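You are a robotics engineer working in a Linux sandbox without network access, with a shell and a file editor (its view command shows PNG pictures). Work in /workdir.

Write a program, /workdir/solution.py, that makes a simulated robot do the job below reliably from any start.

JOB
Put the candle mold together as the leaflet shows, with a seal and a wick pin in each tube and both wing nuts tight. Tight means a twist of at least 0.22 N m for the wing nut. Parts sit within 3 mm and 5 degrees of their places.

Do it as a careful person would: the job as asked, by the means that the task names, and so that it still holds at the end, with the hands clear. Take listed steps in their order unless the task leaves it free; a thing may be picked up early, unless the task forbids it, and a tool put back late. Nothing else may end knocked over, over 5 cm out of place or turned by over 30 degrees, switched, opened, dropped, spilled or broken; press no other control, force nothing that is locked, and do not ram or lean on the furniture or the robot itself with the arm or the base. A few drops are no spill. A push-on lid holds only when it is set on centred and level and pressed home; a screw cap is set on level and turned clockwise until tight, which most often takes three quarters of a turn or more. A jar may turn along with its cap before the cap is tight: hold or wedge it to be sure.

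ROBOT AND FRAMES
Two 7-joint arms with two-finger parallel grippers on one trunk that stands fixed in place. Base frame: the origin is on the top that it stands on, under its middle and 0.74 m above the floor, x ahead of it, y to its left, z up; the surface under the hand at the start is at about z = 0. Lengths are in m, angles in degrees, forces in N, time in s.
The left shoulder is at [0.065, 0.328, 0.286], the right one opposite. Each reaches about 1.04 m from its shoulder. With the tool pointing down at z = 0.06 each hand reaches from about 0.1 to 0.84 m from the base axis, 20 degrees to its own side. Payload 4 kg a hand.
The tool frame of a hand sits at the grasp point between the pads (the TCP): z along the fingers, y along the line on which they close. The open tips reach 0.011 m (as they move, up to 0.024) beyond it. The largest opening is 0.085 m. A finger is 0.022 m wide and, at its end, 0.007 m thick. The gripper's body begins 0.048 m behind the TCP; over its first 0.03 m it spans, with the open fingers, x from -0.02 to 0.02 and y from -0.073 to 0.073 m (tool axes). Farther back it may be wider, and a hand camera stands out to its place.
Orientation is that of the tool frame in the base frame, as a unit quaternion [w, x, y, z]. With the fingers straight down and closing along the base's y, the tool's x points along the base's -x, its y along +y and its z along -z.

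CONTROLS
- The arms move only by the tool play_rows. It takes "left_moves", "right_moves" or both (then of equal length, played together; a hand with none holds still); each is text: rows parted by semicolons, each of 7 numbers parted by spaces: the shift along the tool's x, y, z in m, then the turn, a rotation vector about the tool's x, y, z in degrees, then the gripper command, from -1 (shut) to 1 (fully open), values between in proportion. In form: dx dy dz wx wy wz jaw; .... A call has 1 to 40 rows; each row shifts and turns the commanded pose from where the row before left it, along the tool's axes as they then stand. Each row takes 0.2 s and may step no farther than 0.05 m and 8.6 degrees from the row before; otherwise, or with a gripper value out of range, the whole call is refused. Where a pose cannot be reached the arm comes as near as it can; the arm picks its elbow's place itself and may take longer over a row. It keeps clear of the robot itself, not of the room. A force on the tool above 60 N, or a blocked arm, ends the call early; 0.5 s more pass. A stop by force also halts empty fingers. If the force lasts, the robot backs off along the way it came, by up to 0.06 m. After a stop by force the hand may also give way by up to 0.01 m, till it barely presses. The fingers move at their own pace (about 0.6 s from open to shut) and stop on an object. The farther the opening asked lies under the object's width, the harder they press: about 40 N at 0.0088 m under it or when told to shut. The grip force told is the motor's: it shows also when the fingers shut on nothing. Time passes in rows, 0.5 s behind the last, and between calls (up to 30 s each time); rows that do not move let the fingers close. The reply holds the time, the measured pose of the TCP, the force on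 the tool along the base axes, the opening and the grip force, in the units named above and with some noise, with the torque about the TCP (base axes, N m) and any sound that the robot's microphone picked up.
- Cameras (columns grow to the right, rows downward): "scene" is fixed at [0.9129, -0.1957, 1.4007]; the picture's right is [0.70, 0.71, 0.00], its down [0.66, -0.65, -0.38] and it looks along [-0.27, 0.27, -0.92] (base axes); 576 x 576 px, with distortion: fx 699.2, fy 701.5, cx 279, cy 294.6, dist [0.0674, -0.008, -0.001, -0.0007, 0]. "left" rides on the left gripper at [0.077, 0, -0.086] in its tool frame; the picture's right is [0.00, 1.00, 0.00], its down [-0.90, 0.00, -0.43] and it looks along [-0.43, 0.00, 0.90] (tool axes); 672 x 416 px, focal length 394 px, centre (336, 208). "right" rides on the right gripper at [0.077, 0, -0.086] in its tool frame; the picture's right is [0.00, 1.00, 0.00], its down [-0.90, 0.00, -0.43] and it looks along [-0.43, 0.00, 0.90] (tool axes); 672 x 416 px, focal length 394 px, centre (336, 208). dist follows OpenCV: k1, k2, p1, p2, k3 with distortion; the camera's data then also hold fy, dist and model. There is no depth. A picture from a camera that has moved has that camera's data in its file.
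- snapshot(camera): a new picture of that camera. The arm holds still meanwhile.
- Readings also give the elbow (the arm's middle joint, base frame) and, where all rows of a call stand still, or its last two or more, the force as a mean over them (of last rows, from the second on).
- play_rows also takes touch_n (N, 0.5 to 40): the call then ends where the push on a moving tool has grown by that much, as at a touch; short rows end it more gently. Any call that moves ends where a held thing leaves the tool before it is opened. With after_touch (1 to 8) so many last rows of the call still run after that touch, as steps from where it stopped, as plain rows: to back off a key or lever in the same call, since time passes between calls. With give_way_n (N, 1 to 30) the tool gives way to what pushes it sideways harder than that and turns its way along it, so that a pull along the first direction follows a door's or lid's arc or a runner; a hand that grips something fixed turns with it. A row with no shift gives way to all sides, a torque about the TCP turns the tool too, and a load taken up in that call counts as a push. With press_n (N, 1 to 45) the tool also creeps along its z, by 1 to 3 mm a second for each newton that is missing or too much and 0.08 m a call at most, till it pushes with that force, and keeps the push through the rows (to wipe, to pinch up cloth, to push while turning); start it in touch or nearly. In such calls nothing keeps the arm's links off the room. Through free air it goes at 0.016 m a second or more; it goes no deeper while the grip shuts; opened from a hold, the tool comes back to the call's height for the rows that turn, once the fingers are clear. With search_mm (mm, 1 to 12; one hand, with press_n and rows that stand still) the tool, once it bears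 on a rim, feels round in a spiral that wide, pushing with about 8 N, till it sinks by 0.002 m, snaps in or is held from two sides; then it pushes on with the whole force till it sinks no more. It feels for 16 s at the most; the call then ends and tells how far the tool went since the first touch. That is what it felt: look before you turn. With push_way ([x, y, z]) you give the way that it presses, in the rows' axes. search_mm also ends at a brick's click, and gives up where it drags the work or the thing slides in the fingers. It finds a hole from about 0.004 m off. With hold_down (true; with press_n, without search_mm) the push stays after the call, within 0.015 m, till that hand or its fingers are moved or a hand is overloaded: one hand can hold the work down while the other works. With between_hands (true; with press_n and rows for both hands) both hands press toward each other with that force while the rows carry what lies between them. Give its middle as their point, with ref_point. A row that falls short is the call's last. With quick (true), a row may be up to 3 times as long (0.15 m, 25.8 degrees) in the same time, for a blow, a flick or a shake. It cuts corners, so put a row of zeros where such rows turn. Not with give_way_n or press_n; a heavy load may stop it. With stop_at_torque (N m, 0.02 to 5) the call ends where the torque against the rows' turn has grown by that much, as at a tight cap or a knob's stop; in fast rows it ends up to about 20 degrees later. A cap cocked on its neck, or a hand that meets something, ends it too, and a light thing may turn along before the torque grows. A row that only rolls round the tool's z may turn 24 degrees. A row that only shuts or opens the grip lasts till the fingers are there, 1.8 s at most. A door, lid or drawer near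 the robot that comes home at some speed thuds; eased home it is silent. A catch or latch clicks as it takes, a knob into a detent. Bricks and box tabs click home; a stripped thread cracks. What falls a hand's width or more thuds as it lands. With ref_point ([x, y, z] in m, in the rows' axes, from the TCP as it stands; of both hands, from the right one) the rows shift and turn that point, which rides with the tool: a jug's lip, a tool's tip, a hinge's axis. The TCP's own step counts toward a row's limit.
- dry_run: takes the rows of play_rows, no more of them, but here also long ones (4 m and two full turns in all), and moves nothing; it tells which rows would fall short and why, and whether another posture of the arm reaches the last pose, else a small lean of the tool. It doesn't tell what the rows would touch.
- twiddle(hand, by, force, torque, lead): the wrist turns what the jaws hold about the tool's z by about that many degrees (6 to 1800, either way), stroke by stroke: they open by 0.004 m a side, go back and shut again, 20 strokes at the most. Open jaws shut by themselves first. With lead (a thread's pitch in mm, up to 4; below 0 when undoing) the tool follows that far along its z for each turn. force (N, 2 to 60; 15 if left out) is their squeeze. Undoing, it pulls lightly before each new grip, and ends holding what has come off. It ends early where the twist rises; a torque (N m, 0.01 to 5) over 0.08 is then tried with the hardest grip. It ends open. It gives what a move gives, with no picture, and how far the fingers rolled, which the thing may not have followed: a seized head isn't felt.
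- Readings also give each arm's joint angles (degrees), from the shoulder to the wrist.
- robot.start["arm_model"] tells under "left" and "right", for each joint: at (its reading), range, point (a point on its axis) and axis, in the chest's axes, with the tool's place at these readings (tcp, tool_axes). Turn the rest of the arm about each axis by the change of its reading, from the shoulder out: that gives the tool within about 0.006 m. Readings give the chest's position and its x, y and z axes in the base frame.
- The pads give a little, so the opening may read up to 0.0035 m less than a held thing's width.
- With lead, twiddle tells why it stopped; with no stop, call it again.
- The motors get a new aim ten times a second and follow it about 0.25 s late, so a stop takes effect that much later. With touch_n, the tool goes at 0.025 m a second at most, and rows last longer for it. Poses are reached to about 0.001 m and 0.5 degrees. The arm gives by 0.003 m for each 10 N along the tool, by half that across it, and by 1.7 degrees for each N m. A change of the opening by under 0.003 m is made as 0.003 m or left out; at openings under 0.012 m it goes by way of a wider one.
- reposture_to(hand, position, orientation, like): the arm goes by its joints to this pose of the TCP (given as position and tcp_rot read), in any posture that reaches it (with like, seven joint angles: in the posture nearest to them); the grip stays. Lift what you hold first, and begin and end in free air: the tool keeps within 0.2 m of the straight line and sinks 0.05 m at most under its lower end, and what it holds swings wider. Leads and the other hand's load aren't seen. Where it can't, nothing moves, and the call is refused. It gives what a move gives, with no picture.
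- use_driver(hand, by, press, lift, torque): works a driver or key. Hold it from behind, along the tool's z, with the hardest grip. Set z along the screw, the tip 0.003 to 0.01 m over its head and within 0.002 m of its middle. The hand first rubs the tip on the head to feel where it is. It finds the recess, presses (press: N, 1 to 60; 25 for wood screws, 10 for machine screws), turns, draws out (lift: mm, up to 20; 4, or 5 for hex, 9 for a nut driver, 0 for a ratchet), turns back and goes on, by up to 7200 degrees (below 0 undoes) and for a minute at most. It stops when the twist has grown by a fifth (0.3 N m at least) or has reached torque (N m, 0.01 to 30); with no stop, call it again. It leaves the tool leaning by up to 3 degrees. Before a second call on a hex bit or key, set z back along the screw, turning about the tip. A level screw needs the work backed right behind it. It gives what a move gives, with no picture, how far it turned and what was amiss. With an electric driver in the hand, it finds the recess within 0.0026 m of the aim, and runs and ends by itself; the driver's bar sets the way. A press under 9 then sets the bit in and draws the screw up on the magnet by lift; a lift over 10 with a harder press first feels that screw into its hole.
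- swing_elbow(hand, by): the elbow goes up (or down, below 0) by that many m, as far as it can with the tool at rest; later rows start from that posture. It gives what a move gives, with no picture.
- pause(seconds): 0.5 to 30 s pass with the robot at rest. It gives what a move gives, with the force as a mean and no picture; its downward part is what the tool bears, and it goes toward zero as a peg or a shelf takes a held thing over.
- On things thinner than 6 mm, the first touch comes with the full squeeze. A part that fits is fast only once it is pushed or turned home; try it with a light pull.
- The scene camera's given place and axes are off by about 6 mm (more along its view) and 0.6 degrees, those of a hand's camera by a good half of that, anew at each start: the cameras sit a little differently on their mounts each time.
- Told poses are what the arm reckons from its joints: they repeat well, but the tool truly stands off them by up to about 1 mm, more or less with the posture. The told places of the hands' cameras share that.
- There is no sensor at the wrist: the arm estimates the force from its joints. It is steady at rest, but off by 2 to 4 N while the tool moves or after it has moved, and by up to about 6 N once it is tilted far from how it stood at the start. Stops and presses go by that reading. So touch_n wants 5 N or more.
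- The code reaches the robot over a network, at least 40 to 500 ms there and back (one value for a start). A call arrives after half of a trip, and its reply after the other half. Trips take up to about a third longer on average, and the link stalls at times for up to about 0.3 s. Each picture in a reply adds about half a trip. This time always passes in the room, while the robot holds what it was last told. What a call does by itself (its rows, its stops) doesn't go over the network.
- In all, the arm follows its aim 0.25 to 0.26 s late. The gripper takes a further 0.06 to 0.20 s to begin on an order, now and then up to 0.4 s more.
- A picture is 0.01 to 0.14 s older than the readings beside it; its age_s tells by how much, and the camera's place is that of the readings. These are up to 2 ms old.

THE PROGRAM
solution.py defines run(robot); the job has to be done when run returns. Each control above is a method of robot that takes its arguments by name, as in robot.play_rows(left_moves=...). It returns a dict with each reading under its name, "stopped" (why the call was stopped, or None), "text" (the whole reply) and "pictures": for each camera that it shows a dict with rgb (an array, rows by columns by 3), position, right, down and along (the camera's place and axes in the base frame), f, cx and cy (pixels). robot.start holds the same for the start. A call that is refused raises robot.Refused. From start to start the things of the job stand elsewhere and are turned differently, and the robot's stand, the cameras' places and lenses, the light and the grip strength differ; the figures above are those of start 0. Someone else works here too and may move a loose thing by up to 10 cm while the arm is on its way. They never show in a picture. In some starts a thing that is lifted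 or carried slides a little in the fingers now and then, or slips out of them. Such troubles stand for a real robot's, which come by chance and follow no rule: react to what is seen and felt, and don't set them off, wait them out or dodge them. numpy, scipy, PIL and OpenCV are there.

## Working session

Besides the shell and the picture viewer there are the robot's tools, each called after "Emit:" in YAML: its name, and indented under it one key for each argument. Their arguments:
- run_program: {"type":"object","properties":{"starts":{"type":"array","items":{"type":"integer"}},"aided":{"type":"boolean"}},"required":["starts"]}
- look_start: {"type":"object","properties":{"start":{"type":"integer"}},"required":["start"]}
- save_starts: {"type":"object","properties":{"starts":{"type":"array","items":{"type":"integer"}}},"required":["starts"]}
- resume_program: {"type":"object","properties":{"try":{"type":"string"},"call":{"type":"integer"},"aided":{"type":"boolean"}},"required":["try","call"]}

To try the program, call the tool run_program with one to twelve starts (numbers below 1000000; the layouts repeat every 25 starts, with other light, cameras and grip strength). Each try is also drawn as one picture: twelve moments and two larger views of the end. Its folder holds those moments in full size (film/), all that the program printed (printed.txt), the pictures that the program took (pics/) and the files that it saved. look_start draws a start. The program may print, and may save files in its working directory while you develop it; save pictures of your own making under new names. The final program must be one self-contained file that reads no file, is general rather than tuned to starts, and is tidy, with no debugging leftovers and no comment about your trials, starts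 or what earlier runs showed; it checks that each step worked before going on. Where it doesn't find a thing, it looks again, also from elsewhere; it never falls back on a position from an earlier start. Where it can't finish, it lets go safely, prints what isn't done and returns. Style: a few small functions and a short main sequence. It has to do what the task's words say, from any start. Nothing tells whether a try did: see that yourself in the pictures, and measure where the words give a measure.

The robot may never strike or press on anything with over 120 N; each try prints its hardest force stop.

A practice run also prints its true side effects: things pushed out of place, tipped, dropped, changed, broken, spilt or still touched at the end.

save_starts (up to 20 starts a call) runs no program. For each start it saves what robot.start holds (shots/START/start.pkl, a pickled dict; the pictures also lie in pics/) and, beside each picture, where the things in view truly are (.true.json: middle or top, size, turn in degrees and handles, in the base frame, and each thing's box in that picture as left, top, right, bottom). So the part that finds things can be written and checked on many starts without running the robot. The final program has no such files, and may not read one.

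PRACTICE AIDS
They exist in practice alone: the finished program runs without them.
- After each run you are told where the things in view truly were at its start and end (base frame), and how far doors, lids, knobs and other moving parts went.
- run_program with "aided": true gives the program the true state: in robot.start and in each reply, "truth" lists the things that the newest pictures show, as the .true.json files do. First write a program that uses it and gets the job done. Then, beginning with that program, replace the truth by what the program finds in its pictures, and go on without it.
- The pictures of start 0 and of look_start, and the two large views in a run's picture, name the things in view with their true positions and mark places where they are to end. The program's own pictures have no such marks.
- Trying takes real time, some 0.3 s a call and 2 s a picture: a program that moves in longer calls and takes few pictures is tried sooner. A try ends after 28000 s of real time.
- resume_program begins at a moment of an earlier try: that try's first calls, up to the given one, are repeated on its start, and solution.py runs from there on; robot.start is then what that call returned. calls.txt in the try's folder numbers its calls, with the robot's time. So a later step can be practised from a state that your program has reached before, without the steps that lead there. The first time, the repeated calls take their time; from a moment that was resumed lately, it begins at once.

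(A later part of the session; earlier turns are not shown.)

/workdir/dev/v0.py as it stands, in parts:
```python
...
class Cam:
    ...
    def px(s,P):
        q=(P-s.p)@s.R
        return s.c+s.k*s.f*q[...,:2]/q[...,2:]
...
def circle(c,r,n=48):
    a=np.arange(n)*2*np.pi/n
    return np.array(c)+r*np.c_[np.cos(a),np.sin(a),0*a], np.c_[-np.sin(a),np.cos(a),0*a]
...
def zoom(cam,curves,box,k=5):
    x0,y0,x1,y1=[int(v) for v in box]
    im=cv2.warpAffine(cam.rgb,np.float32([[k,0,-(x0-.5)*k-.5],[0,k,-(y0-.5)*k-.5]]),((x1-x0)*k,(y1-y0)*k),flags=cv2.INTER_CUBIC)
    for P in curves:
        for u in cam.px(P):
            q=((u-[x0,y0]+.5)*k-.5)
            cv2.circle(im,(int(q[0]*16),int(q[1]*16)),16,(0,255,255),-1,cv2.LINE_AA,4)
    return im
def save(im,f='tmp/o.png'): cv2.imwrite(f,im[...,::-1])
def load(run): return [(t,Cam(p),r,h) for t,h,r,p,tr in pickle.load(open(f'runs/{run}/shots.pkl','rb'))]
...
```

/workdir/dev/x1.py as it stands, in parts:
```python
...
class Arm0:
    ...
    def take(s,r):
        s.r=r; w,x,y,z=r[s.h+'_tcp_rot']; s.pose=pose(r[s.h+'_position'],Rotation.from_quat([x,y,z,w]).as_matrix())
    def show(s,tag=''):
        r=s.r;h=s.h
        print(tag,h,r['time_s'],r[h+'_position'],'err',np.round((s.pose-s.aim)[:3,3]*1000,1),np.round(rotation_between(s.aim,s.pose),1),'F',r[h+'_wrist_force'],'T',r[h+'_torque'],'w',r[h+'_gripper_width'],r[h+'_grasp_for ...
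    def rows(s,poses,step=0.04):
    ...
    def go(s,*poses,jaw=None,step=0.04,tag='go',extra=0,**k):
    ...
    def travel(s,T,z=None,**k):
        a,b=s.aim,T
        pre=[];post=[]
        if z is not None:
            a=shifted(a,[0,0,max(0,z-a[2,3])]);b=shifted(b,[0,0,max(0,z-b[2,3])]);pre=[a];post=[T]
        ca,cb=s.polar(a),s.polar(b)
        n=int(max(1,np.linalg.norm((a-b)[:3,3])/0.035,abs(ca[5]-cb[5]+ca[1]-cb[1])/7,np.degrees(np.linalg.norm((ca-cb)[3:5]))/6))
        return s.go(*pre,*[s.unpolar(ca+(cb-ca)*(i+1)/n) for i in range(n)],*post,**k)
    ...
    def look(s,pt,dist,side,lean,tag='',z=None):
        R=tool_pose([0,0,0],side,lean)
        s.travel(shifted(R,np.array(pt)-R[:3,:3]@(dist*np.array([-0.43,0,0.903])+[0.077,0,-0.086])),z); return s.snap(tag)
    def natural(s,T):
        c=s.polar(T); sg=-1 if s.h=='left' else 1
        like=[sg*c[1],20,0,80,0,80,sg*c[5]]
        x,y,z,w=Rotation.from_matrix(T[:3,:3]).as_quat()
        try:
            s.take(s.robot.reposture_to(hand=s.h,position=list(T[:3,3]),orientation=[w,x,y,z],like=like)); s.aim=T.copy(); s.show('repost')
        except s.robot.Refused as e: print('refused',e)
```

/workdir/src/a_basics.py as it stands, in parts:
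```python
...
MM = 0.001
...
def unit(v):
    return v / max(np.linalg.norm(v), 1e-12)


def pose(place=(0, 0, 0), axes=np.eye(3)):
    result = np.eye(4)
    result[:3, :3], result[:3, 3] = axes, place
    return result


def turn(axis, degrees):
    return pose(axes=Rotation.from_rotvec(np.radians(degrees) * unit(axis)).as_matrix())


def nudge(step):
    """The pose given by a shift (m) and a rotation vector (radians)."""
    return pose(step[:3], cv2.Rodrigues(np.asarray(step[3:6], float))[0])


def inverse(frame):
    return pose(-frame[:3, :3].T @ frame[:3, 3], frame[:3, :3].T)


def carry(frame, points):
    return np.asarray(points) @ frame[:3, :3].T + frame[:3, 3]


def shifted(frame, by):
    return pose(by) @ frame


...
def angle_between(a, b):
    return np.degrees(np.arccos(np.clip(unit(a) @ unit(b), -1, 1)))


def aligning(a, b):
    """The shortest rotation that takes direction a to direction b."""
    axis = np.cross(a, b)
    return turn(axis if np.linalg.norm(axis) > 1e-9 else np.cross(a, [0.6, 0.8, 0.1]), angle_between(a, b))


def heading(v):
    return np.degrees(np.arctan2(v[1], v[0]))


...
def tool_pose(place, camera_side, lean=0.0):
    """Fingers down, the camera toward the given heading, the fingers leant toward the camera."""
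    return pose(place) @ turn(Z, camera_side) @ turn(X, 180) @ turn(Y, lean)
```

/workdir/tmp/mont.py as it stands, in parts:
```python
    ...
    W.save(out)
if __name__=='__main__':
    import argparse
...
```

View /workdir/tmp/o.png

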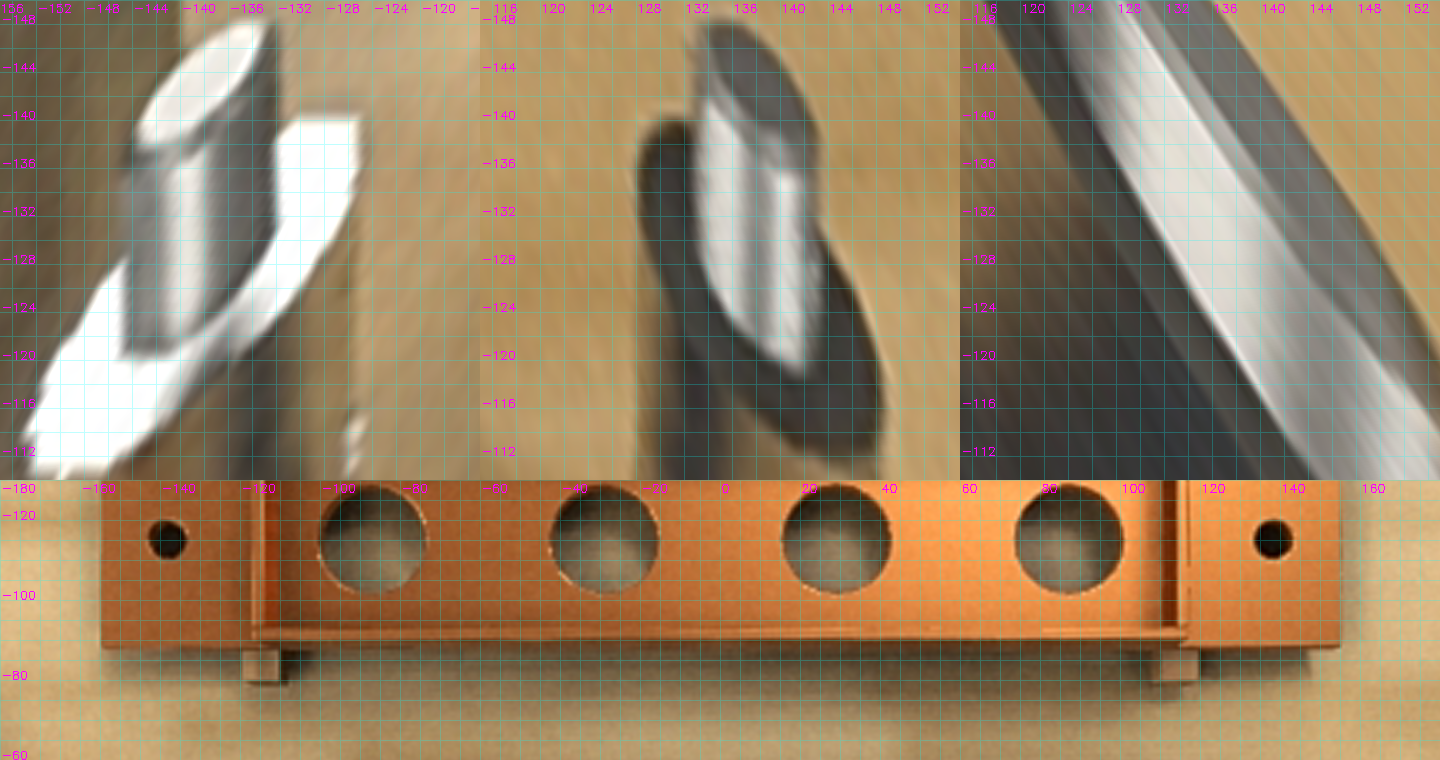

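```bash
cd /workdir; cat > tmp/a.py <<'E'
import sys; sys.path.insert(0,'dev')
from v0 import *
S=[s for s in load('007_start0') if s[0] in('post','pin','seal','washer','tube')]
pts=[[.4264,.0829,.13]]*2+[[0.424,-0.01,0.13],[0.437,-0.082,0.018],[0.362,-0.148,0.018],[0.226,-0.064,0.1],[0.226,-0.064,0.1]]
out=[]
for s,p in zip(S,pts):
    u=s[1].px(np.array(p)); k=5 if s[0]!='tube' else 2; w=200//k
    out.append(zoom(s[1],[],(int(u[0])-w,int(u[1])-w,int(u[0])+w,int(u[1])+w),k))
u=S[2][1].px(np.array([0.424,-0.01,0.035])); out.append(zoom(S[2][1],[],(int(u[0])-40,int(u[1])-40,int(u[0])+40,int(u[1])+40),5))
save(np.vstack([np.hstack(out[:4]),np.hstack(out[4:])]))
E
python3 tmp/a.py
```

```text
(no output)
```

View /workdir/tmp/o.png

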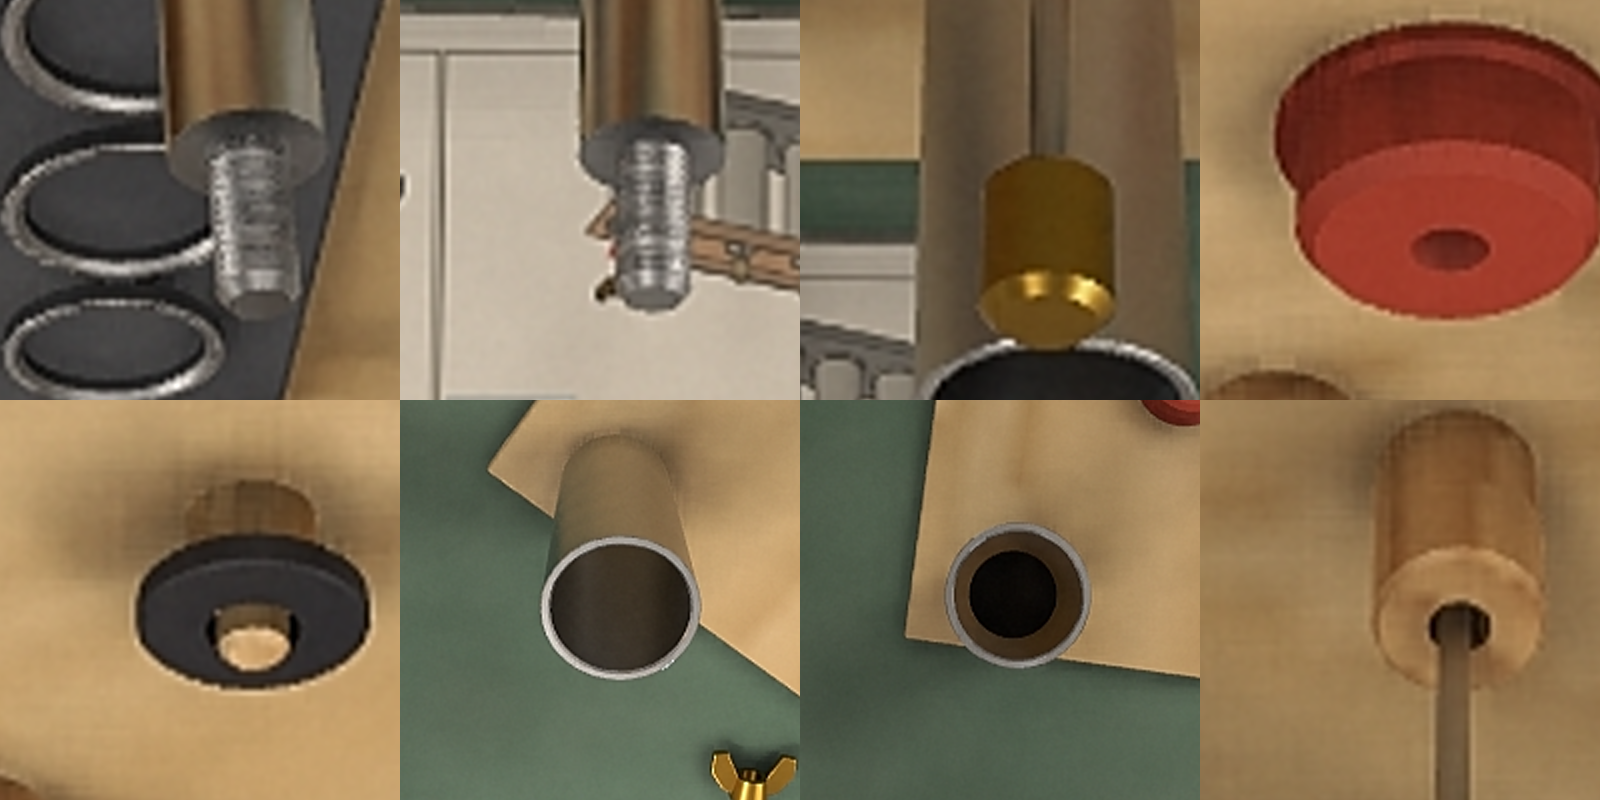

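```bash
cd /workdir; cat > tmp/a.py <<'E'
import pickle,os,json,numpy as np,cv2
np.set_printoptions(precision=2,suppress=True,linewidth=170)
from collections import defaultdict
acc=defaultdict(list)
H=np.zeros((400,400,3)); N=np.zeros((400,400))
for s in sorted(int(x) for x in os.listdir('shots')):
    d=pickle.load(open(f'shots/{s}/start.pkl','rb'))
    line=f'{s:2d}'
    for c in('scene','left','right'):
        im=cv2.GaussianBlur(d['pictures'][c]['rgb'].astype(np.float32),(0,0),.8)+4
        u=np.log(im[...,0]/im[...,1]); v=np.log(im[...,1]/im[...,2]); l=im.mean(2)
        wood=(u>.05)&(u<.4)&(v>.28)&(v<.62)&(l>110); green=(u<-.08)&(v>.05)&(l>45); red=(u>.8)&(v<.5)&(l>50)
        line+=' |'
        for n,m in(('w',wood),('g',green),('r',red)):
            if m.sum()>(3000 if n!='r' else 150):
                x=[np.median(u[m]),np.median(v[m]),np.median(l[m])]; acc[n,c=='scene'].append(x)
        if c!='scene':
            i=np.clip((v*160+60),0,399).astype(int); j=np.clip(u*160+120,0,399).astype(int); m=l>35
            np.add.at(H,(i[m],j[m]),im[m]); np.add.at(N,(i[m],j[m]),1)
for k,v in acc.items(): v=np.array(v); print(k,len(v),'min',v.min(0),'med',np.median(v,0),'max',v.max(0))
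im=(H/np.maximum(N,1)[...,None]); im[N<2]=255
a=cv2.resize(im.clip(0,255).astype(np.uint8),None,fx=2,fy=2,interpolation=0); b=cv2.applyColorMap(cv2.resize((np.log1p(N)*25).clip(0,255).astype(np.uint8),None,fx=2,fy=2,interpolation=0),cv2.COLORMAP_JET)[...,::-1].copy()
for I in(a,b):
  for t in np.arange(-.5,2.01,.25):
    cv2.putText(I,'%.2f'%t,(int((t*160+120)*2),12),0,.4,(255,0,255)); cv2.putText(I,'%.2f'%t,(0,int((t*160+60)*2)),0,.4,(255,0,255))
    I[:,int((t*160+120)*2)%800]//=2; I[int((t*160+60)*2)%800]//=2
cv2.imwrite('tmp/o.png',np.hstack([a,b])[...,::-1])
E
python3 tmp/a.py
```

```text
('w', True) 23 min [  0.14   0.3  126.85] med [  0.17   0.33 144.12] max [  0.27   0.36 155.71]
('g', True) 23 min [-0.21  0.14 81.29] med [-0.18  0.17 93.43] max [ -0.1    0.2  102.48]
('r', True) 23 min [ 0.83  0.2  60.44] med [ 0.86  0.25 86.88] max [ 0.96  0.29 96.14]
('w', False) 45 min [  0.12   0.3  128.41] med [  0.16   0.33 150.08] max [  0.22   0.39 178.22]
('g', False) 46 min [-0.24  0.1  75.9 ] med [-0.19  0.16 95.03] max [ -0.13   0.22 114.06]
('r', False) 38 min [ 0.81  0.18 62.34] med [ 0.87  0.25 87.04] max [  0.97   0.33 105.78]
```

View /workdir/tmp/o.png

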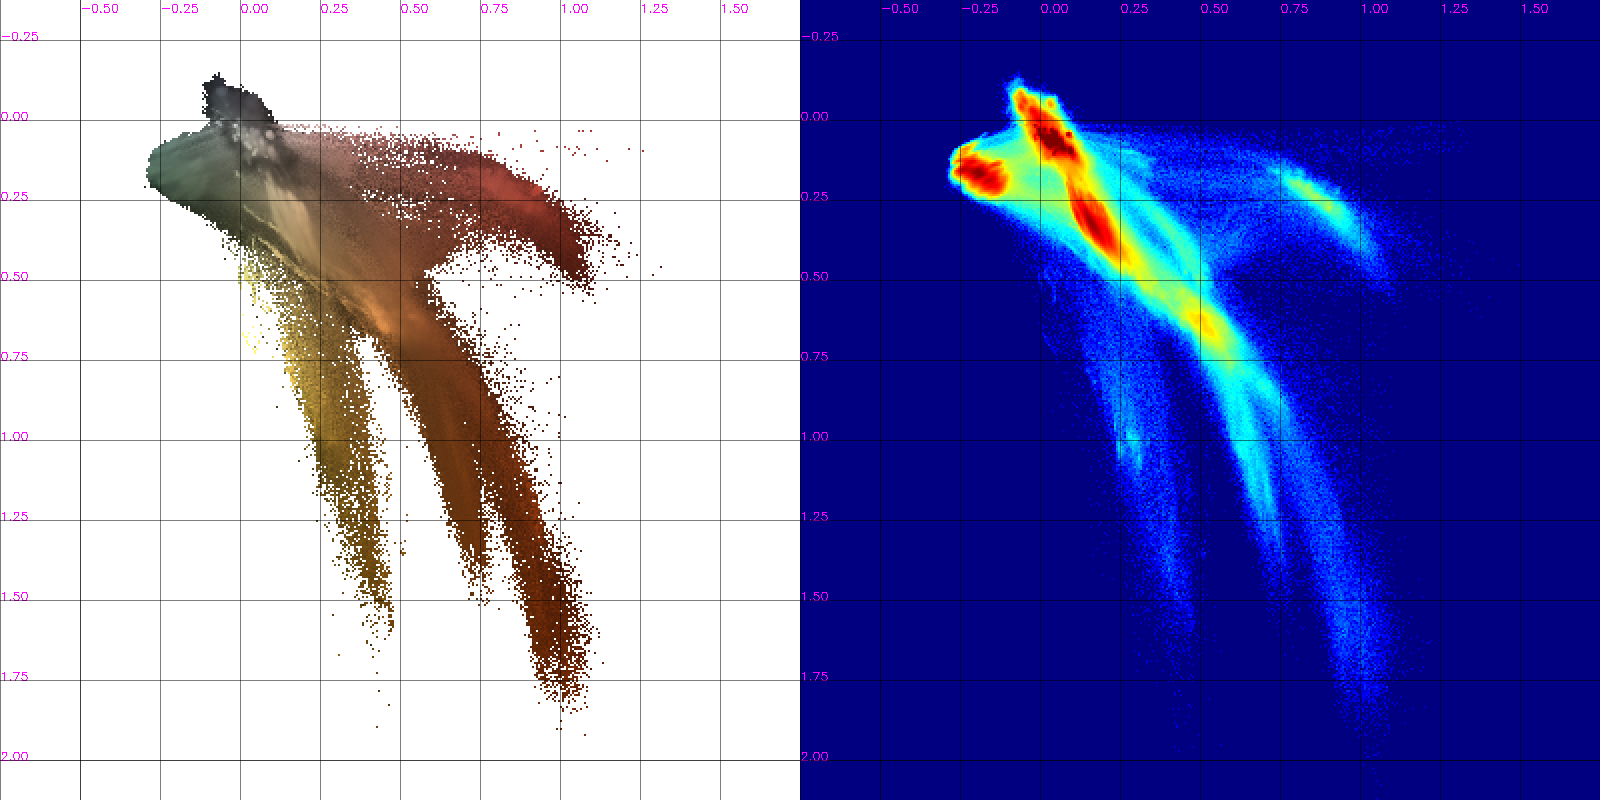

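```bash
cd /workdir; cat > src/b_shapes.py <<'E'


# ---------------------------------------------------------------- the kit and the gripper (mm)

def lathe(*profile, at=(0, 0), steps=40):
    """A convex round solid from (radius, height) pairs."""
    a = np.linspace(0, 2 * np.pi, steps, endpoint=False)
    return MM * np.vstack([np.c_[at[0] + r * np.cos(a), at[1] + r * np.sin(a), np.full(steps, z)] for r, z in profile])


def block(xs, ys, zs):
    return MM * np.array([(x, y, z) for x in xs for y in ys for z in zs], float)


@dataclass(eq=False)
class Shape:
    """Convex solids and sharp circles (x, y, z, radius, facing, +1 for a hole); z is up when in place."""
    name: str
    colour: str
    solids: list
    circles: list = field(default_factory=list)
    trim: list = field(default_factory=list)

    def __post_init__(self):
        self.corners = np.vstack(self.solids + self.trim)
        self.height = self.corners[:, 2].max()
        self.middle = Z * self.height / 2


CUPS = (-87, -29, 29, 87)
POSTS = (-138, 138)
WING = ((7.0, 2.0), (13.5, 5.0), (18.0, 15.0), (17.0, 21.0), (13.0, 22.0), (6.5, 12.0))

BASE = Shape("base", "dark", [block((-154.6, 154.6), (-42.3, 42.3), (0.5, 12))],
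             [(x, 0, z, r, 1, hole) for x in CUPS for z, r, hole in ((18.7, 24.4, -1), (16.5, 20.8, 1))])
STUD = Shape("stud", "steel", [lathe((4, 3), (4, 17), (3, 18))])
SEAL = Shape("seal", "red", [lathe((20, 0), (20, 3)), lathe((17.5, 3), (17.5, 14), (15.5, 17))],
             [(0, 0, 17, 4.5, 1, 1)])
PIN = Shape("wick pin", "brass", [lathe((6.5, 120), (6.5, 134.8), (5.3, 136))], trim=[lathe((1, 0), (2, 3), (2, 120))])
TUBE = Shape("tube", "steel", [lathe((20, 0), (20, 100))],
             [(0, 0, z, r, way, hole) for z, way in ((0, -1), (100, 1)) for r, hole in ((20, -1), (17.8, 1))])
PAN = Shape("pan", "copper", [block((-155, 155), (-27, 27), (0, 3)), block((-116, 116), (-27, 27), (0, 15))],
            [(x, 0, 3, 13.5, 1, 1) for x in CUPS] + [(x, 0, 3, 4.7, 1, 1) for x in POSTS])
WASHER = Shape("washer", "dark", [lathe((12, 0), (12, 4))], [(0, 0, 4, 4.5, 1, 1), (0, 0, 0, 4.5, -1, 1)])
NUT = Shape("wing nut", "brass", [lathe((8.5, 0), (7, 12))] +
            [MM * np.array([(side * s, y, z) for s, z in WING for y in (-1.5, 1.5)]) for side in (-1, 1)])


def tip_reach(opening):
    """How far the finger tips stand beyond the TCP at this opening."""
    return np.sqrt(0.05715 ** 2 - (opening / 2 - 0.005) ** 2) - 0.0325


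def finger_solids(opening):
    """The fingers and their links in the tool frame."""
    g, tip = opening / 2 / MM, tip_reach(opening) / MM
    elbow_y, elbow_z = 61 + 0.22 * g, -62 - 0.6 * g
    solids = []
    for s in (-1, 1):
        solids += [block((-11, 11), (s * g, s * (g + 7.5)), (tip - 38, tip)),
                   block((-11, 11), (s * (g + 7), s * (g + 14)), (tip - 45, tip - 6)),
                   np.vstack([block((-14, 14), (s * (g + 2), s * (g + 16)), (tip - 38,)),
                              block((-14, 14), (s * (g + 2), s * (g + 32)), (tip - 44, tip - 52))]),
                   np.vstack([block((-14, 14), (s * (g + 20), s * (g + 32)), (tip - 46,)),
                              block((-14, 14), (s * (elbow_y - 14), s * elbow_y), (elbow_z,))]),
                   np.vstack([block((-19, 19), (s * (g + 2), s * (g + 14)), (tip - 42,)),
                              block((-19, 19), (s * 7, s * 19), (-73,))])]
    return solids
E
cat > src/c_vision.py <<'E'


# ---------------------------------------------------------------- pictures

def colour_masks(rgb):
    """Sorts the pixels by the ratios of their channels, which shading leaves nearly alone."""
    smooth = cv2.GaussianBlur(rgb, (0, 0), 0.7) + 4
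    rg, gb = np.log(smooth[..., 0] / smooth[..., 1]), np.log(smooth[..., 1] / smooth[..., 2])
    light = smooth.mean(axis=2)
    red = (rg > 0.5) & (rg - gb > 0.28)
    brass = (gb - rg > 0.38) & (gb > 0.45) & (rg < 0.22 + 0.2 * gb)
    green = (rg < -0.07) & (gb - rg > 0.2)
    grey = ~green & (gb < 0.19) & (rg < 0.16)
    copper = ~red & ~brass & (rg > 0.34) & (gb > 0.5)
    return {"red": red, "brass": brass, "green": green, "copper": copper, "grey": grey,
            "dark": grey & (light < 100), "white": grey & (light > 130), "black": light < 55,
            "wood": ~(red | brass | green | grey | copper) & (light > 85)}


def camera_frame(picture):
    axes = np.column_stack([picture["right"], picture["down"], picture["along"]])
    return pose(picture["position"], Rotation.from_matrix(axes).as_matrix())


class View:
    """A picture with the pose of its camera and a mask of what the hand hides."""

    def __init__(self, picture, tint=1.0, correction=np.eye(4)):
        self.rgb = (picture["rgb"] * tint).astype(np.float32)
        self.masks = colour_masks(self.rgb)
        self.told = camera_frame(picture)
        self.frame = self.told @ correction
        self.focal = np.array([picture["f"], picture.get("fy", picture["f"])], float)
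        self.centre = np.array([picture["cx"], picture["cy"]], float)
        self.lens = np.append(np.asarray(picture.get("dist", ()), float), np.zeros(5))[:5]
        self.hidden = np.zeros(self.rgb.shape[:2], np.uint8)

    @property
    def eye(self):
        return self.frame[:3, 3]

    def bend(self, flat):
        if not self.lens.any():
            return flat
        k1, k2, p1, p2, k3 = self.lens
        x, y = flat[..., 0], flat[..., 1]
        r2 = np.minimum(x * x + y * y, 2.0)
        gain = 1 + r2 * (k1 + r2 * (k2 + r2 * k3))
        return np.stack([x * gain + 2 * p1 * x * y + p2 * (r2 + 2 * x * x),
                         y * gain + p1 * (r2 + 2 * y * y) + 2 * p2 * x * y], axis=-1)

    def pixels(self, points):
        local = (points - self.eye) @ self.frame[:3, :3]
        return self.centre + self.focal * self.bend(local[..., :2] / np.maximum(local[..., 2:], 0.005))

    def on_level(self, pixel, height):
        """The point at this height that the pixel shows."""
        flat = seen = (np.asarray(pixel, float) - self.centre) / self.focal
        for _ in range(5):
            flat = flat + seen - self.bend(flat)
        ray = self.frame[:3, :3] @ np.append(flat, 1)
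        return self.eye + ray * (height - self.eye[2]) / min(ray[2], -1e-3)

    def scale(self, point):
        """Pixels to the metre at this point."""
        return self.focal[0] / max((point - self.eye) @ self.frame[:3, 2], 0.02)

    def sample(self, image, pixels):
        spots = pixels.reshape(len(pixels), -1, 2).astype(np.float32)
        values = cv2.remap(image.astype(np.float32, copy=False), spots, None, cv2.INTER_LINEAR)
        return values.reshape(pixels.shape[:-1] + image.shape[2:])

    def shows(self, pixels):
        size = np.array(self.hidden.shape[::-1])
        spots = np.clip(np.round(pixels), 0, size - 1).astype(int)
        return np.all((pixels > 3) & (pixels < size - 4), axis=-1) & (self.hidden[spots[..., 1], spots[..., 0]] == 0)

    def silhouette(self, solids, frame):
        mask = np.zeros_like(self.hidden)
        for solid in solids:
            hull = cv2.convexHull(np.int32(np.clip(self.pixels(carry(frame, solid)), -4000, 4000) * 8))
            cv2.fillConvexPoly(mask, hull, 1, shift=3)
        return mask

    def hide(self, solids, frame, margin=3):
        self.hidden |= cv2.dilate(self.silhouette(solids, frame), np.ones((2 * margin + 1,) * 2, np.uint8))


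def hull_points(view, solid, frame):
    """Evenly spaced points on a solid's outline, their outward normals, and the outline in pixels."""
    pixels = view.pixels(carry(frame, solid))
    order = cv2.convexHull(pixels.astype(np.float32), returnPoints=False).ravel()
    order = np.append(order, order[0])
    sides = np.diff(pixels[order], axis=0)
    lengths = np.linalg.norm(sides, axis=1) + 1e-9
    normals = np.c_[sides[:, 1], -sides[:, 0]] / lengths[:, None]
    marks = np.append(0, np.cumsum(lengths))
    count = int(np.clip(marks[-1] / 2.5, 16, 160))
    along = (np.arange(count) + 0.5) * marks[-1] / count
    k = np.searchsorted(marks, along) - 1
    part = ((along - marks[k]) / lengths[k])[:, None]
    return solid[order[k]] * (1 - part) + solid[order[k + 1]] * part, normals[k], (pixels[order[:-1]], normals)


def contour(view, shape, frame):
    """Points of the shape that show as edges, their normals in the picture, and which lie on its outline."""
    hulls = [hull_points(view, solid, frame) for solid in shape.solids]
    found = []
    for own, (points, normals, _) in enumerate(hulls):
        pixels, free = view.pixels(carry(frame, points)), np.ones(len(points), bool)
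        for other, (_, _, (corners, outward)) in enumerate(hulls):
            if other != own:
                free &= (pixels @ outward.T - (corners * outward).sum(axis=1)).max(axis=1) > 0.3 * np.sign(own - other)
        found.append((points[free], normals[free], np.ones(free.sum(), bool)))
    eye = carry(inverse(frame), view.eye)
    for x, y, z, radius, facing, hole in shape.circles:
        centre = MM * np.array([x, y, z])
        if facing * unit(eye - centre)[2] > 0.2:
            steps = int(np.clip(2.5 * radius * MM * view.scale(carry(frame, centre)), 12, 80))
            points = lathe((radius, z), at=(x, y), steps=steps)
            pixels = view.pixels(carry(frame, points))
            tangents = np.roll(pixels, -1, axis=0) - np.roll(pixels, 1, axis=0)
            normals = hole * facing * np.c_[tangents[:, 1], -tangents[:, 0]]
            found.append((points, normals / (np.linalg.norm(normals, axis=1)[:, None] + 1e-9), np.zeros(steps, bool)))
    points, normals, outer = (np.concatenate(column) for column in zip(*found))
    shown = view.shows(view.pixels(carry(frame, points)))
    return points[shown], normals[shown], outer[shown]


def nearest_edges(view, shape, pixels, normals, outer, reach):
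    """For each point: the offset along its normal to the likeliest edge, and that edge's weight."""
    offsets = np.arange(-reach - 1.5, reach + 1.6, 0.5)
    lines = pixels[:, None] + offsets[:, None] * normals[:, None]
    aside = np.c_[-normals[:, 1], normals[:, 0]][:, None]
    profile = sum(view.sample(view.rgb, lines + k * aside) for k in (-1, 0, 1)) / 3
    step = profile[:, 3:] - profile[:, :-3]
    strength, offsets = np.linalg.norm(step, axis=2), (offsets[3:] + offsets[:-3]) / 2
    score = np.sqrt(strength) * np.exp(-0.25 * (offsets / reach) ** 2)
    gate = np.ones_like(score)
    if shape.colour in view.masks:
        spots = pixels[:, None] + offsets[:, None] * normals[:, None]
        inside, outside = (view.sample(view.masks[shape.colour], spots + k * normals[:, None]) for k in (-2, 2.5))
        gate[outer] = (0.25 + 0.75 * inside * (1 - 0.7 * outside))[outer]
    gate[~outer] = np.where(step.sum(axis=2) < 0, 1, 0.25)[~outer] if shape is not PAN else 1
    peaks = (strength[:, 1:-1] >= strength[:, 2:]) & (strength[:, 1:-1] > strength[:, :-2])
    rows, k = np.arange(len(pixels)), ((score * gate)[:, 1:-1] * peaks).argmax(axis=1) + 1
    before, at, after = (strength[rows, k + d] for d in (-1, 0, 1))
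    fine = np.clip(0.25 * (before - after) / np.minimum(before - 2 * at + after, -1e-6), -0.25, 0.25)
    return offsets[k] + fine, peaks[rows, k - 1] * gate[rows, k] * np.clip((at - 8) / 16, 0, 1)


def adjust(sights, spread, reach):
    """Finds the numbers that bring the outlines onto the pictures' edges.

    sights are (view, shape, numbers -> pose); spread says how far from zero each number is expected.
    Returns the numbers and the share of the outlines that lies on edges.
    """
    numbers, spread, share = np.zeros(len(spread)), np.maximum(spread, 1e-7), 0.0
    for width in [max(reach * 0.6 ** k, 2.0) for k in range(int(np.log(max(reach, 2) / 2) / 0.51) + 4)]:
        slopes, gaps, hits = [np.diag(1 / spread)], [-numbers / spread], []
        for view, shape, place in sights:
            points, normals, outer = contour(view, shape, place(numbers))
            if len(points) < 6:
                continue
            pixels = view.pixels(carry(place(numbers), points))
            offsets, weights = nearest_edges(view, shape, pixels, normals, outer, width)
            hits.append(weights * (abs(offsets) < 1.2))
            weights = np.sqrt(weights) / (1 + (2 * offsets / width) ** 2) / (0.5 * width)
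            moved = [view.pixels(carry(place(numbers + step), points)) - pixels for step in 1e-6 * np.eye(len(spread))]
            slopes.append(np.einsum("kij,ij,i->ik", moved, normals, weights) / 1e-6)
            gaps.append(offsets * weights)
        if not hits:
            return numbers, 0.0
        numbers = numbers + np.linalg.lstsq(np.vstack(slopes), np.concatenate(gaps), rcond=None)[0]
        share = np.concatenate(hits).mean()
    return numbers, share


def locate(views, shape, guess, shift, tilt, reach=6, axes=None):
    """Refines a pose; shift (mm) and tilt (degrees) bound it along and about the given axes (else its own)."""
    pivot = pose(carry(guess, shape.solids[0].mean(axis=0)), (guess if axes is None else axes)[:3, :3])
    rest = inverse(pivot) @ guess

    def place(numbers):
        return pivot @ nudge(numbers) @ rest

    spread = np.append(MM * np.broadcast_to(shift, 3), np.radians(np.broadcast_to(tilt, 3)))
    numbers, share = adjust([(view, shape, place) for view in views], spread, reach)
    return place(numbers), share
E
cat > dev/dv.py <<'E'
import sys,pickle,json,os,glob
sys.path.insert(0,'/workdir/dev')
def load_src(*names):
    g={'__name__':'sol'}
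    import types; m=types.ModuleType('sol'); sys.modules['sol']=m
    for f in sorted(glob.glob('/workdir/src/*.py')):
        if not names or os.path.basename(f)[0] in names: exec(compile(open(f).read(),f,'exec'),m.__dict__)
    return m
sol=load_src(*os.environ.get('SRC','').split()); globals().update({k:v for k,v in sol.__dict__.items() if not k.startswith('__')})
np.set_printoptions(precision=4,suppress=True,linewidth=160)
def toolpose(r,h):
    w,x,y,z=r[h+'_tcp_rot']; return pose(r[h+'_position'],Rotation.from_quat([x,y,z,w]).as_matrix())
def shots(run,corr=None):
    out=[]
    for t,h,r,p,tr in pickle.load(open(f'/workdir/runs/{run}/shots.pkl','rb')):
        v=View(p,correction=np.eye(4) if not corr else corr[h]); v.tag=t; v.h=h; v.r=r; v.truth=tr; v.tool=toolpose(r,h)
        v.hide(finger_solids(r[h+'_gripper_width']),v.tool); out.append(v)
    return out
def overlay(v,items,k=4,size=400,centre=None,mask=False):
    if centre is None: centre=v.pixels(carry(items[0][1],items[0][0].solids[0].mean(0)))
    if np.isscalar(size): size=(size,size)
    o=np.array(size)/2-np.array(centre)*k
    rgb=v.rgb.clip(0,255).astype(np.uint8).copy()
    if mask: rgb[v.hidden>0,2]=160
    im=cv2.warpAffine(rgb,np.float32([[k,0,o[0]],[0,k,o[1]]]),tuple(size),flags=cv2.INTER_CUBIC)
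    for sh,F in items:
        P,n,outer=contour(v,sh,F)
        for u in v.pixels(carry(F,P))*k+o:
            cv2.circle(im,(int(u[0]*16),int(u[1]*16)),12 if k>1.5 else 6,(0,255,255),-1,cv2.LINE_AA,4)
    return im
def grid(ims,cols,f='/workdir/tmp/o.png'):
    h=max(i.shape[0] for i in ims); w=max(i.shape[1] for i in ims); rows=(len(ims)+cols-1)//cols
    W=np.zeros((rows*h,cols*w,3),np.uint8)
    for k,i in enumerate(ims): W[k//cols*h:k//cols*h+i.shape[0],k%cols*w:k%cols*w+i.shape[1]]=i
    cv2.imwrite(f,W[...,::-1])
def label(im,t): cv2.putText(im,t,(3,14),0,.45,(255,255,0),1,cv2.LINE_AA); return im
def rect(v,F,a,b,ra,rb,k=10,g=2,lab=2):
    s=np.arange(ra[0],ra[1],1/k); t=np.arange(rb[0],rb[1],1/k)
    P=carry(F,MM*(s[None,:,None]*a+t[:,None,None]*b))
    im=cv2.remap(v.rgb.clip(0,255).astype(np.uint8),v.pixels(P).astype(np.float32),None,cv2.INTER_CUBIC); ov=im.copy()
    for q in range(-400,400,g):
        x=int(round((q-ra[0])*k)); y=int(round((q-rb[0])*k))
        cv2.line(ov,(x,0),(x,9999),(0,255,255),1); cv2.line(ov,(0,y),(9999,y),(0,255,255),1)
    im=cv2.addWeighted(im,.75,ov,.25,0)
    for q in range(-400,400,g*lab):
        x=int(round((q-ra[0])*k)); y=int(round((q-rb[0])*k))
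        cv2.putText(im,str(q),(x+1,12),0,.4,(255,0,255),1); cv2.putText(im,str(q),(1,y-1),0,.4,(255,0,255),1)
    return im
def desc(F): return 'p %s tilt %.1f toward %.0f yaw %.1f'%(np.round(F[:3,3]*1000,1),angle_between(F[:3,2],Z),heading(F[:3,2]),heading(F[:3,0]))
E
cat src/a_basics.py dev/x1.py - > solution.py <<'E'
def run(robot):
    shots=[];L=Arm0(robot,'left',shots);R=Arm0(robot,'right',shots)
    R.go(shifted(R.aim,[0,0,0.36-R.aim[2,3]]));L.go(shifted(L.aim,[0,0,0.38-L.aim[2,3]]))
    R.natural(tool_pose([0.42,-0.35,0.38],90))
    L.natural(tool_pose([0.5,0.45,0.38],-90))
    u=np.array([0.613,0.79,0]);v=np.array([-0.79,0.613,0]);c=np.array([0.511,0.192,0.025])
    for s,t in[(232,0),(280,20),(322,25),(0,10),(52,0),(100,15)]: L.look(c,0.31,s,t,'base')
    L.look([0.60,0.12,0.02],0.26,322,25,'pan',0.25)
    L.look([0.60,0.12,0.02],0.26,322,-10,'pan',0.25)
    L.look([0.66,0.19,0.02],0.26,232,0,'pan',0.25)
    for s,t in[(232,0),(322,0),(322,25),(30,20)]: L.look([0.751,0.129,0.01],0.17,s,t if s!=232 else -15,'seal')
    L.travel(tool_pose([0.5,0.45,0.38],-90),0.25)
    for s,t in[(-60,0),(-10,20),(52,25),(100,10),(142,0),(190,0)]: R.look(c,0.31,s,t,'base')
    R.travel(tool_pose([0.3,-0.2,0.3],190))
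    for s,t in[(190,0),(140,-20),(100,15),(50,20),(0,0),(-50,15),(-90,-25)]: R.look([0.287,-0.194,0.007],0.16,s,t,'nut')
    R.look([0.362,-0.148,0.02],0.18,-70,-20,'washer')
    R.look([0.362,-0.148,0.02],0.18,-70,10,'washer')
    R.look([0.424,-0.01,0.13],0.17,322,-30,'pin',0.28)
    R.look([0.424,-0.01,0.13],0.17,20,0,'pin')
    R.look([0.424,-0.01,0.13],0.17,110,0,'pin')
    R.look(c-u*0.138+[0,0,0.11],0.17,110,0,'post')
    R.look(c-u*0.138+[0,0,0.11],0.17,20,0,'post')
    R.look(c-u*0.138+[0,0,0.11],0.17,322,-30,'post')
    R.look([0.226,-0.064,0.1],0.2,0,0,'tube',0.28)
    R.look([0.226,-0.064,0.1],0.2,120,-10,'tube',0.28)
    R.travel(tool_pose([0.42,-0.35,0.3],90))
    pickle.dump(shots,open('shots.pkl','wb'))
E
```

```text
(no output)
```

Emit:
run_program:
  starts: [0]
  aided: true

```text
start 0: the program ran to its end; ended at 141 s after 79 calls; force stops 0; side effects: none; picture: runs/008_start0/film.png
truly, at the start (base frame, m): mold tube middle [0.356, 0.04, 0.059], turned 52.0 degrees; rubber seal middle [0.437, -0.082, 0.018], turned 9.0 degrees; wick pin middle [0.424, -0.01, 0.077], turned 52.0 degrees; mold tube middle [0.226, -0.064, 0.059], turned -116.0 degrees; rubber seal middle [0.328, -0.023, 0.018], turned -26.0 degrees; wick pin middle [0.376, -0.076, 0.077], turned 52.0 degrees; mold tube middle [0.742, 0.578, 0.05], turned 23.0 degrees; rubber seal middle [0.751, 0.129, 0.009], turned -163.0 degrees; wick pin middle [0.686, 0.33, 0.077], turned 52.0 degrees; mold tube middle [0.738, 0.474, 0.059], turned -59.0 degrees; rubber seal middle [0.614, 0.523, 0.014], turned 70.0 degrees; wick pin middle [0.734, 0.392, 0.077], turned 52.0 degrees; pouring pan middle [0.602, 0.121, 0.025], turned 52.0 degrees; fiber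 washer middle [0.362, -0.148, 0.021], turned 52.0 degrees; fiber washer middle [0.803, 0.422, 0.021], turned 52.0 degrees; wing nut middle [0.287, -0.194, 0.007], turned 175.0 degrees
truly, at the end (base frame, m): mold tube middle [0.356, 0.04, 0.059], turned 52.0 degrees; rubber seal middle [0.437, -0.082, 0.018], turned 9.0 degrees; wick pin middle [0.424, -0.01, 0.077], turned 52.0 degrees; mold tube middle [0.226, -0.064, 0.059], turned -116.0 degrees; rubber seal middle [0.328, -0.023, 0.018], turned -26.0 degrees; wick pin middle [0.376, -0.076, 0.077], turned 52.0 degrees; mold tube middle [0.742, 0.578, 0.05], turned 23.0 degrees; rubber seal middle [0.751, 0.129, 0.009], turned -163.0 degrees; wick pin middle [0.686, 0.33, 0.077], turned 52.0 degrees; mold tube middle [0.738, 0.474, 0.059], turned -59.0 degrees; rubber seal middle [0.614, 0.523, 0.014], turned 70.0 degrees; wick pin middle [0.734, 0.392, 0.077], turned 52.0 degrees; pouring pan middle [0.602, 0.121, 0.025], turned 52.0 degrees; fiber washer middle [0.362, -0.148, 0.021], turned 52.0 degrees; fiber washer middle [0.803, 0.422, 0.021], turned 52.0 degrees; wing nut middle [0.287, -0.194, 0.007], turned 175.0 degrees
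err [ 0.4 -0.3  0.6] [-0.1 -0.1 -0.1] F [2.8, -0.4, 1.6] T [-0.11, 0.55, 0.27] w 0.0853 0.1 q [-49.5, 55.9, -73.2, 144.9, 78.4, 28.4, -175.1] e [0.277, -0.5991, 0.527] None
go right 105.1 [0.3709, -0.1727, 0.0918] err [-0.2  0.3  0. ] [-0.3 -0.1 -0.2] F [-0.1, -1.5, 1.4] T [0.01, 0.06, 0.16] w 0.0853 0.0 q [-37.3, 62.7, -81.9, 120.7, 55.8, 53.8, -141.0] e [0.3487, -0.5629, 0.4841] None
go right 106.8 [0.3582, -0.1363, 0.0961] err [ 0.6 -0.4  0.7] [ 0.1  0.1 -0.1] F [-1.0, -1.4, 0.6] T [0.11, -0.04, 0.21] w 0.0853 0.1 q [-1.5, 47.8, -67.0, 116.8, 58.4, 65.6, -166.7] e [0.3671, -0.347, 0.573] None
go right 112.4 [0.4474, -0.0287, 0.1917] err [-0.5  0.   1.3] [-0.1  0.2 -0.1] F [-0.2, 0.3, -0.2] T [-0.13, 0.2, 0.06] w 0.0853 0.1 q [-10.2, 68.1, -85.4, 76.1, 38.5, 84.4, -102.0] e [0.44, -0.4089, 0.449] None
go right 116.5 [0.4205, -0.012, 0.1986] err [ 0.2 -0.7  1.1] [-0.1 -0.   0.1] F [1.3, -1.3, 1.2] T [0.03, 0.22, 0.06] w 0.0853 0.0 q [2.5, 59.6, -88.1, 87.4, 59.6, 89.8, -69.3] e [0.4201, -0.3261, 0.5042] None
go right 119.8 [0.4251, -0.0139, 0.1992] err [-0.2 -0.2  1.7] [-0.2  0.1 -0.3] F [-0.4, -1.7, 1.5] T [0.13, 0.15, 0.21] w 0.0853 0.1 q [2.8, 67.2, -98.4, 87.2, 67.6, 98.7, 16.8] e [0.446, -0.324, 0.455] None
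go right 121.4 [0.4272, 0.0793, 0.2028] err [-0.5 -0.   0.3] [-0.1 -0.1 -0.1] F [-0.3, -0.8, 0.2] T [0.05, 0.04, 0.1] w 0.0853 0.1 q [17.0, 68.0, -94.0, 71.3, 70.2, 100.5, 19.2] e [0.434, -0.228, 0.45] None
go right 124.7 [0.4232, 0.0813, 0.2033] err [ 0.5 -0.3  0.8] [-0.2 -0.  -0. ] F [1.9, -1.3, 0.0] T [0.09, 0.25, 0.05] w 0.0853 0.0 q [17.3, 61.1, -82.1, 71.5, 60.3, 92.5, -67.4] e [0.412, -0.232, 0.4949] None
go right 128.8 [0.4504, 0.0636, 0.1964] err [ 0.1 -0.7  1. ] [ 0.1  0.2 -0.1] F [1.7, 1.5, 0.7] T [-0.47, 0.26, 0.29] w 0.0853 0.1 q [2.9, 69.0, -82.9, 64.7, 39.1, 85.0, -104.1] e [0.4499, -0.3211, 0.4429] None
go right 132.2 [0.2348, -0.0645, 0.195] err [-0.2 -0.5  0.4] [-0.5  0.  -0.2] F [0.7, -1.1, 1.5] T [-0.03, 0.28, 0.06] w 0.0853 0.1 q [0.1, 44.8, -93.4, 116.8, 47.0, 74.0, -111.6] e [0.3521, -0.3421, 0.589] None
go right 137.7 [0.2133, -0.0425, 0.1918] err [-0.1 -0.4  0.2] [-0.2 -0.1 -0. ] F [-1.8, 0.2, 1.3] T [-0.08, -0.12, 0.12] w 0.0853 0.1 q [18.3, 54.2, -95.3, 111.6, 53.3, 91.6, -8.8] e [0.3841, -0.236, 0.537] None
go right 140.9 [0.4197, -0.3506, 0.3014] err [-0.3 -0.6  1.4] [-0.2  0.3 -0.2] F [-0.7, -1.0, 0.3] T [0.21, 0.06, -0.08] w 0.0853 0.0 q [-53.9, 52.4, -109.9, 97.5, 49.4, 100.5, 35.8] e [0.2431, -0.6051, 0.5469] None
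```

```bash
cd /workdir; cat > tmp/a.py <<'E'
import sys; sys.path.insert(0,'dev')
from dv import *
from scipy.optimize import least_squares
from scipy.spatial import cKDTree
S=shots('008_start0')
B0=pose([.511,.192,.009])@turn(Z,52.2)
corr={}
for h in('left','right'):
    V=[v for v in S if v.h==h and v.tag=='base']
    sg=[(v,BASE,(lambda n,v=v: v.told@inverse(nudge(n[:6]))@inverse(v.told)@B0@nudge([n[6],n[7],n[8],0,0,n[9]]))) for v in V]
    n,sh=adjust(sg,np.array([.004]*3+[.006]*3+[.01,.01,.002,.02]),8)
    corr[h]=nudge(n[:6]); print(h,n*1000,sh)
    for v in S:
        if v.h==h: v.frame=v.told@corr[h]
    for v in V:
        F,sh=locate([v],BASE,B0,5,(0,0,1),4); print('   ',desc(F),round(sh,2))
pickle.dump(corr,open('tmp/corr0.pkl','wb'))
def shapefit(V,F,mk,p0,names,shift=3,tilt=2):
    p=np.array(p0,float)
    for it in range(4):
        sh=mk(*p); Fs=[]
        F,s=locate(V,sh,F,shift,tilt,5 if it==0 else 2)
        Fs=[locate([v],sh,F,0.3,0.01,2)[0] for v in V]
        E=[]
        for v,f in zip(V,Fs):
            P,n,o=contour(v,sh,f); u=v.pixels(carry(f,P)); d,w=nearest_edges(v,sh,u,n,o,3); k=w>.5; E.append((u+n*d[:,None])[k])
        def res(x):
            sh=mk(*x[6:]); out=[]
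            for v,f,e in zip(V,Fs,E):
                f=f@nudge(x[:6]*[1e-3,1e-3,1e-3,1e-2,1e-2,1e-2]*np.r_[1,1,1,np.broadcast_to(tilt,3)>0]); P,n,o=contour(v,sh,f); u=v.pixels(carry(f,P)); k=cKDTree(u).query(e)[1]
                out.append(((e-u[k])*n[k]).sum(1))
            return np.concatenate(out+[(x[6:]-p0)*.3,x[:6]*.3])
        def jac(x): return np.stack([(res(x+.05*e)-res(x-.05*e))/.1 for e in np.eye(len(x))],1)
        r=least_squares(res,np.r_[np.zeros(6),p],jac,loss='cauchy',f_scale=.4,max_nfev=6)
        p=r.x[6:]; F=F@nudge(r.x[:6]*[1e-3,1e-3,1e-3,1e-2,1e-2,1e-2])
    print(sh.name,desc(F),'share %.2f'%s,'mad %.2f'%np.median(abs(r.fun)),dict(zip(names.split(),np.round(p,2).tolist())))
    return [overlay(v,[(mk(*p),f)],k=min(6,330/(v.scale(f[:3,3])*np.ptp(sh.corners[:,0])*1.35)),size=330) for v,f in zip(V,Fs)],F
T=lambda t:[v for v in S if v.tag==t]
ims=[]
ims+=shapefit(T('seal'),pose([.751,.129,0]),lambda a,b,c,d,e,f,g:Shape('seal','red',[lathe((a,0),(a,b)),lathe((c,b),(c,d),(e,f))],[(0,0,f,g,1,1)]),[20,3,17.5,14,15.5,17,4.5],'r0 h0 r1 h1 r2 h2 hole',3,0)[0][:3]
ims+=shapefit(T('washer'),pose([.362,-.148,.019]),lambda a,b,c:Shape('w','dark',[lathe((a,0),(a,b))],[(0,0,b,c,1,1)]),[12,4,4.5],'r h hole',3,0)[0]
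ims+=shapefit(T('pin'),pose([.424,-.01,.009]),lambda a,b,c,d:Shape('p','brass',[lathe((a,b),(a,c),(d,136))]),[6.5,120,134.8,5.3],'r z0 z1 r1',3,0)[0][:2]
ims+=shapefit(T('post'),B0@pose([-.138,0,.116]),lambda a,c,d:Shape('stud','steel',[lathe((a,3),(a,c),(d,18))]),[4,17,3],'r z1 r1',1,0)[0]
print(desc(B0@pose([-.138,0,.116])))
ims+=shapefit(T('tube'),pose([.226,-.064,.009]),lambda a,b:Shape('t','steel',[lathe((a,0),(a,100))],[(0,0,100,a,1,-1),(0,0,100,b,1,1)]),[20,17.8],'r ri',3,0)[0]
N0=pose([.287,-.194,.007])@aligning(Z,turn(Z,92)[:3,:3]@np.array([1,0,-.14]))@turn(Z,2)@pose([0,0,-.011])
def mknut(r0,r1,h,t,*w): return Shape('nut','brass',[lathe((r0,0),(r1,h))]+[MM*np.array([(sd*s,y,z) for s,z in np.reshape(w,(-1,2)) for y in(-t,t)]) for sd in(-1,1)])
V=T('nut')[:6]
F,s=max((locate(V,NUT,pose([.287,-.194,.007])@turn(Z,a)@turn(X,98)@pose([0,0,-.011]),4,15,10) for a in range(0,360,30)),key=lambda t:t[1]); print(desc(F),s)
i,F=shapefit(V,F,mknut,[8.5,7,12,1.5,*np.ravel(WING)],'r0 r1 h t '+' '.join(f's{i} z{i}' for i in range(6)),3,5); ims+=i[:3]
grid(ims,5)
E
python3 tmp/a.py
```

```text
left [-1.6485  1.282   3.052   2.5486  1.6577  0.9725 -0.0894  0.1044 -0.2448  0.6121] 0.9359757713092602
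    p [510.9 191.9   8.9] tilt 0.0 toward 30 yaw 52.2 0.95
    p [510.9 192.1   8.9] tilt 0.0 toward 26 yaw 52.2 0.94
    p [510.9 192.    8.7] tilt 0.0 toward -109 yaw 52.2 0.94
    p [510.8 192.    8.9] tilt 0.0 toward -56 yaw 52.2 0.96
    p [511.1 191.9   8.8] tilt 0.0 toward -62 yaw 52.3 0.93
    p [510.7 192.    8.4] tilt 0.0 toward -120 yaw 52.2 0.91
right [-4.1306  1.0301 -6.0849 -3.2431 -4.3002  1.9957  0.0052  0.4158 -0.2688  1.6372] 0.883438271425072
    p [510.9 192.2   9.3] tilt 0.0 toward -63 yaw 52.3 0.85
    p [510.5 192.3   8.7] tilt 0.0 toward -121 yaw 52.3 0.92
    p [510.8 192.3   8.7] tilt 0.0 toward -132 yaw 52.3 0.91
    p [510.7 192.3   8.5] tilt 0.0 toward 102 yaw 52.3 0.91
    p [510.8 192.2   8.6] tilt 0.0 toward -97 yaw 52.3 0.87
    p [510.6 192.    8.7] tilt 0.0 toward -128 yaw 52.3 0.86
seal p [750.5 128.8   1.6] tilt 0.0 toward 115 yaw -0.0 share 0.84 mad 0.12 {'r0': 19.93, 'h0': 1.74, 'r1': 17.25, 'h1': 13.26, 'r2': 14.95, 'h2': 16.14, 'hole': 4.36}
w p [ 361.9 -147.7   19.9] tilt 0.0 toward 114 yaw 0.0 share 0.86 mad 0.08 {'r': 11.97, 'h': 3.07, 'hole': 4.95}
p p [424.4  -9.2   9.4] tilt 0.0 toward 54 yaw 0.0 share 0.69 mad 0.20 {'r': 6.35, 'z0': 121.21, 'z1': 134.14, 'r1': 4.86}
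stud p [426.8  82.9 124.1] tilt 0.0 toward -29 yaw 52.2 share 0.81 mad 0.31 {'r': 3.88, 'z1': 17.14, 'r1': 3.86}
p [426.4  83.  125. ] tilt 0.0 toward 0 yaw 52.2
t p [225.7 -63.9   8.7] tilt 0.0 toward -79 yaw -0.0 share 0.89 mad 0.25 {'r': 19.93, 'ri': 17.8}
p [ 285.7 -204.9    8.6] tilt 97.0 toward 85 yaw 174.7 0.6795104018601165
nut p [ 285.6 -204.9    8.8] tilt 98.2 toward 85 yaw 174.9 share 0.76 mad 0.21 {'r0': 8.41, 'r1': 6.61, 'h': 11.05, 't': 1.4, 's0': 9.9, 'z0': 3.54, 's1': 12.41, 'z1': 4.74, 's2': 17.96, 'z2': 12.13, 's3': 17.87, 'z3': 20.77, 's4': 12.08, 'z4': 21.77, 's5': 6.48, 'z5': 11.3}
```

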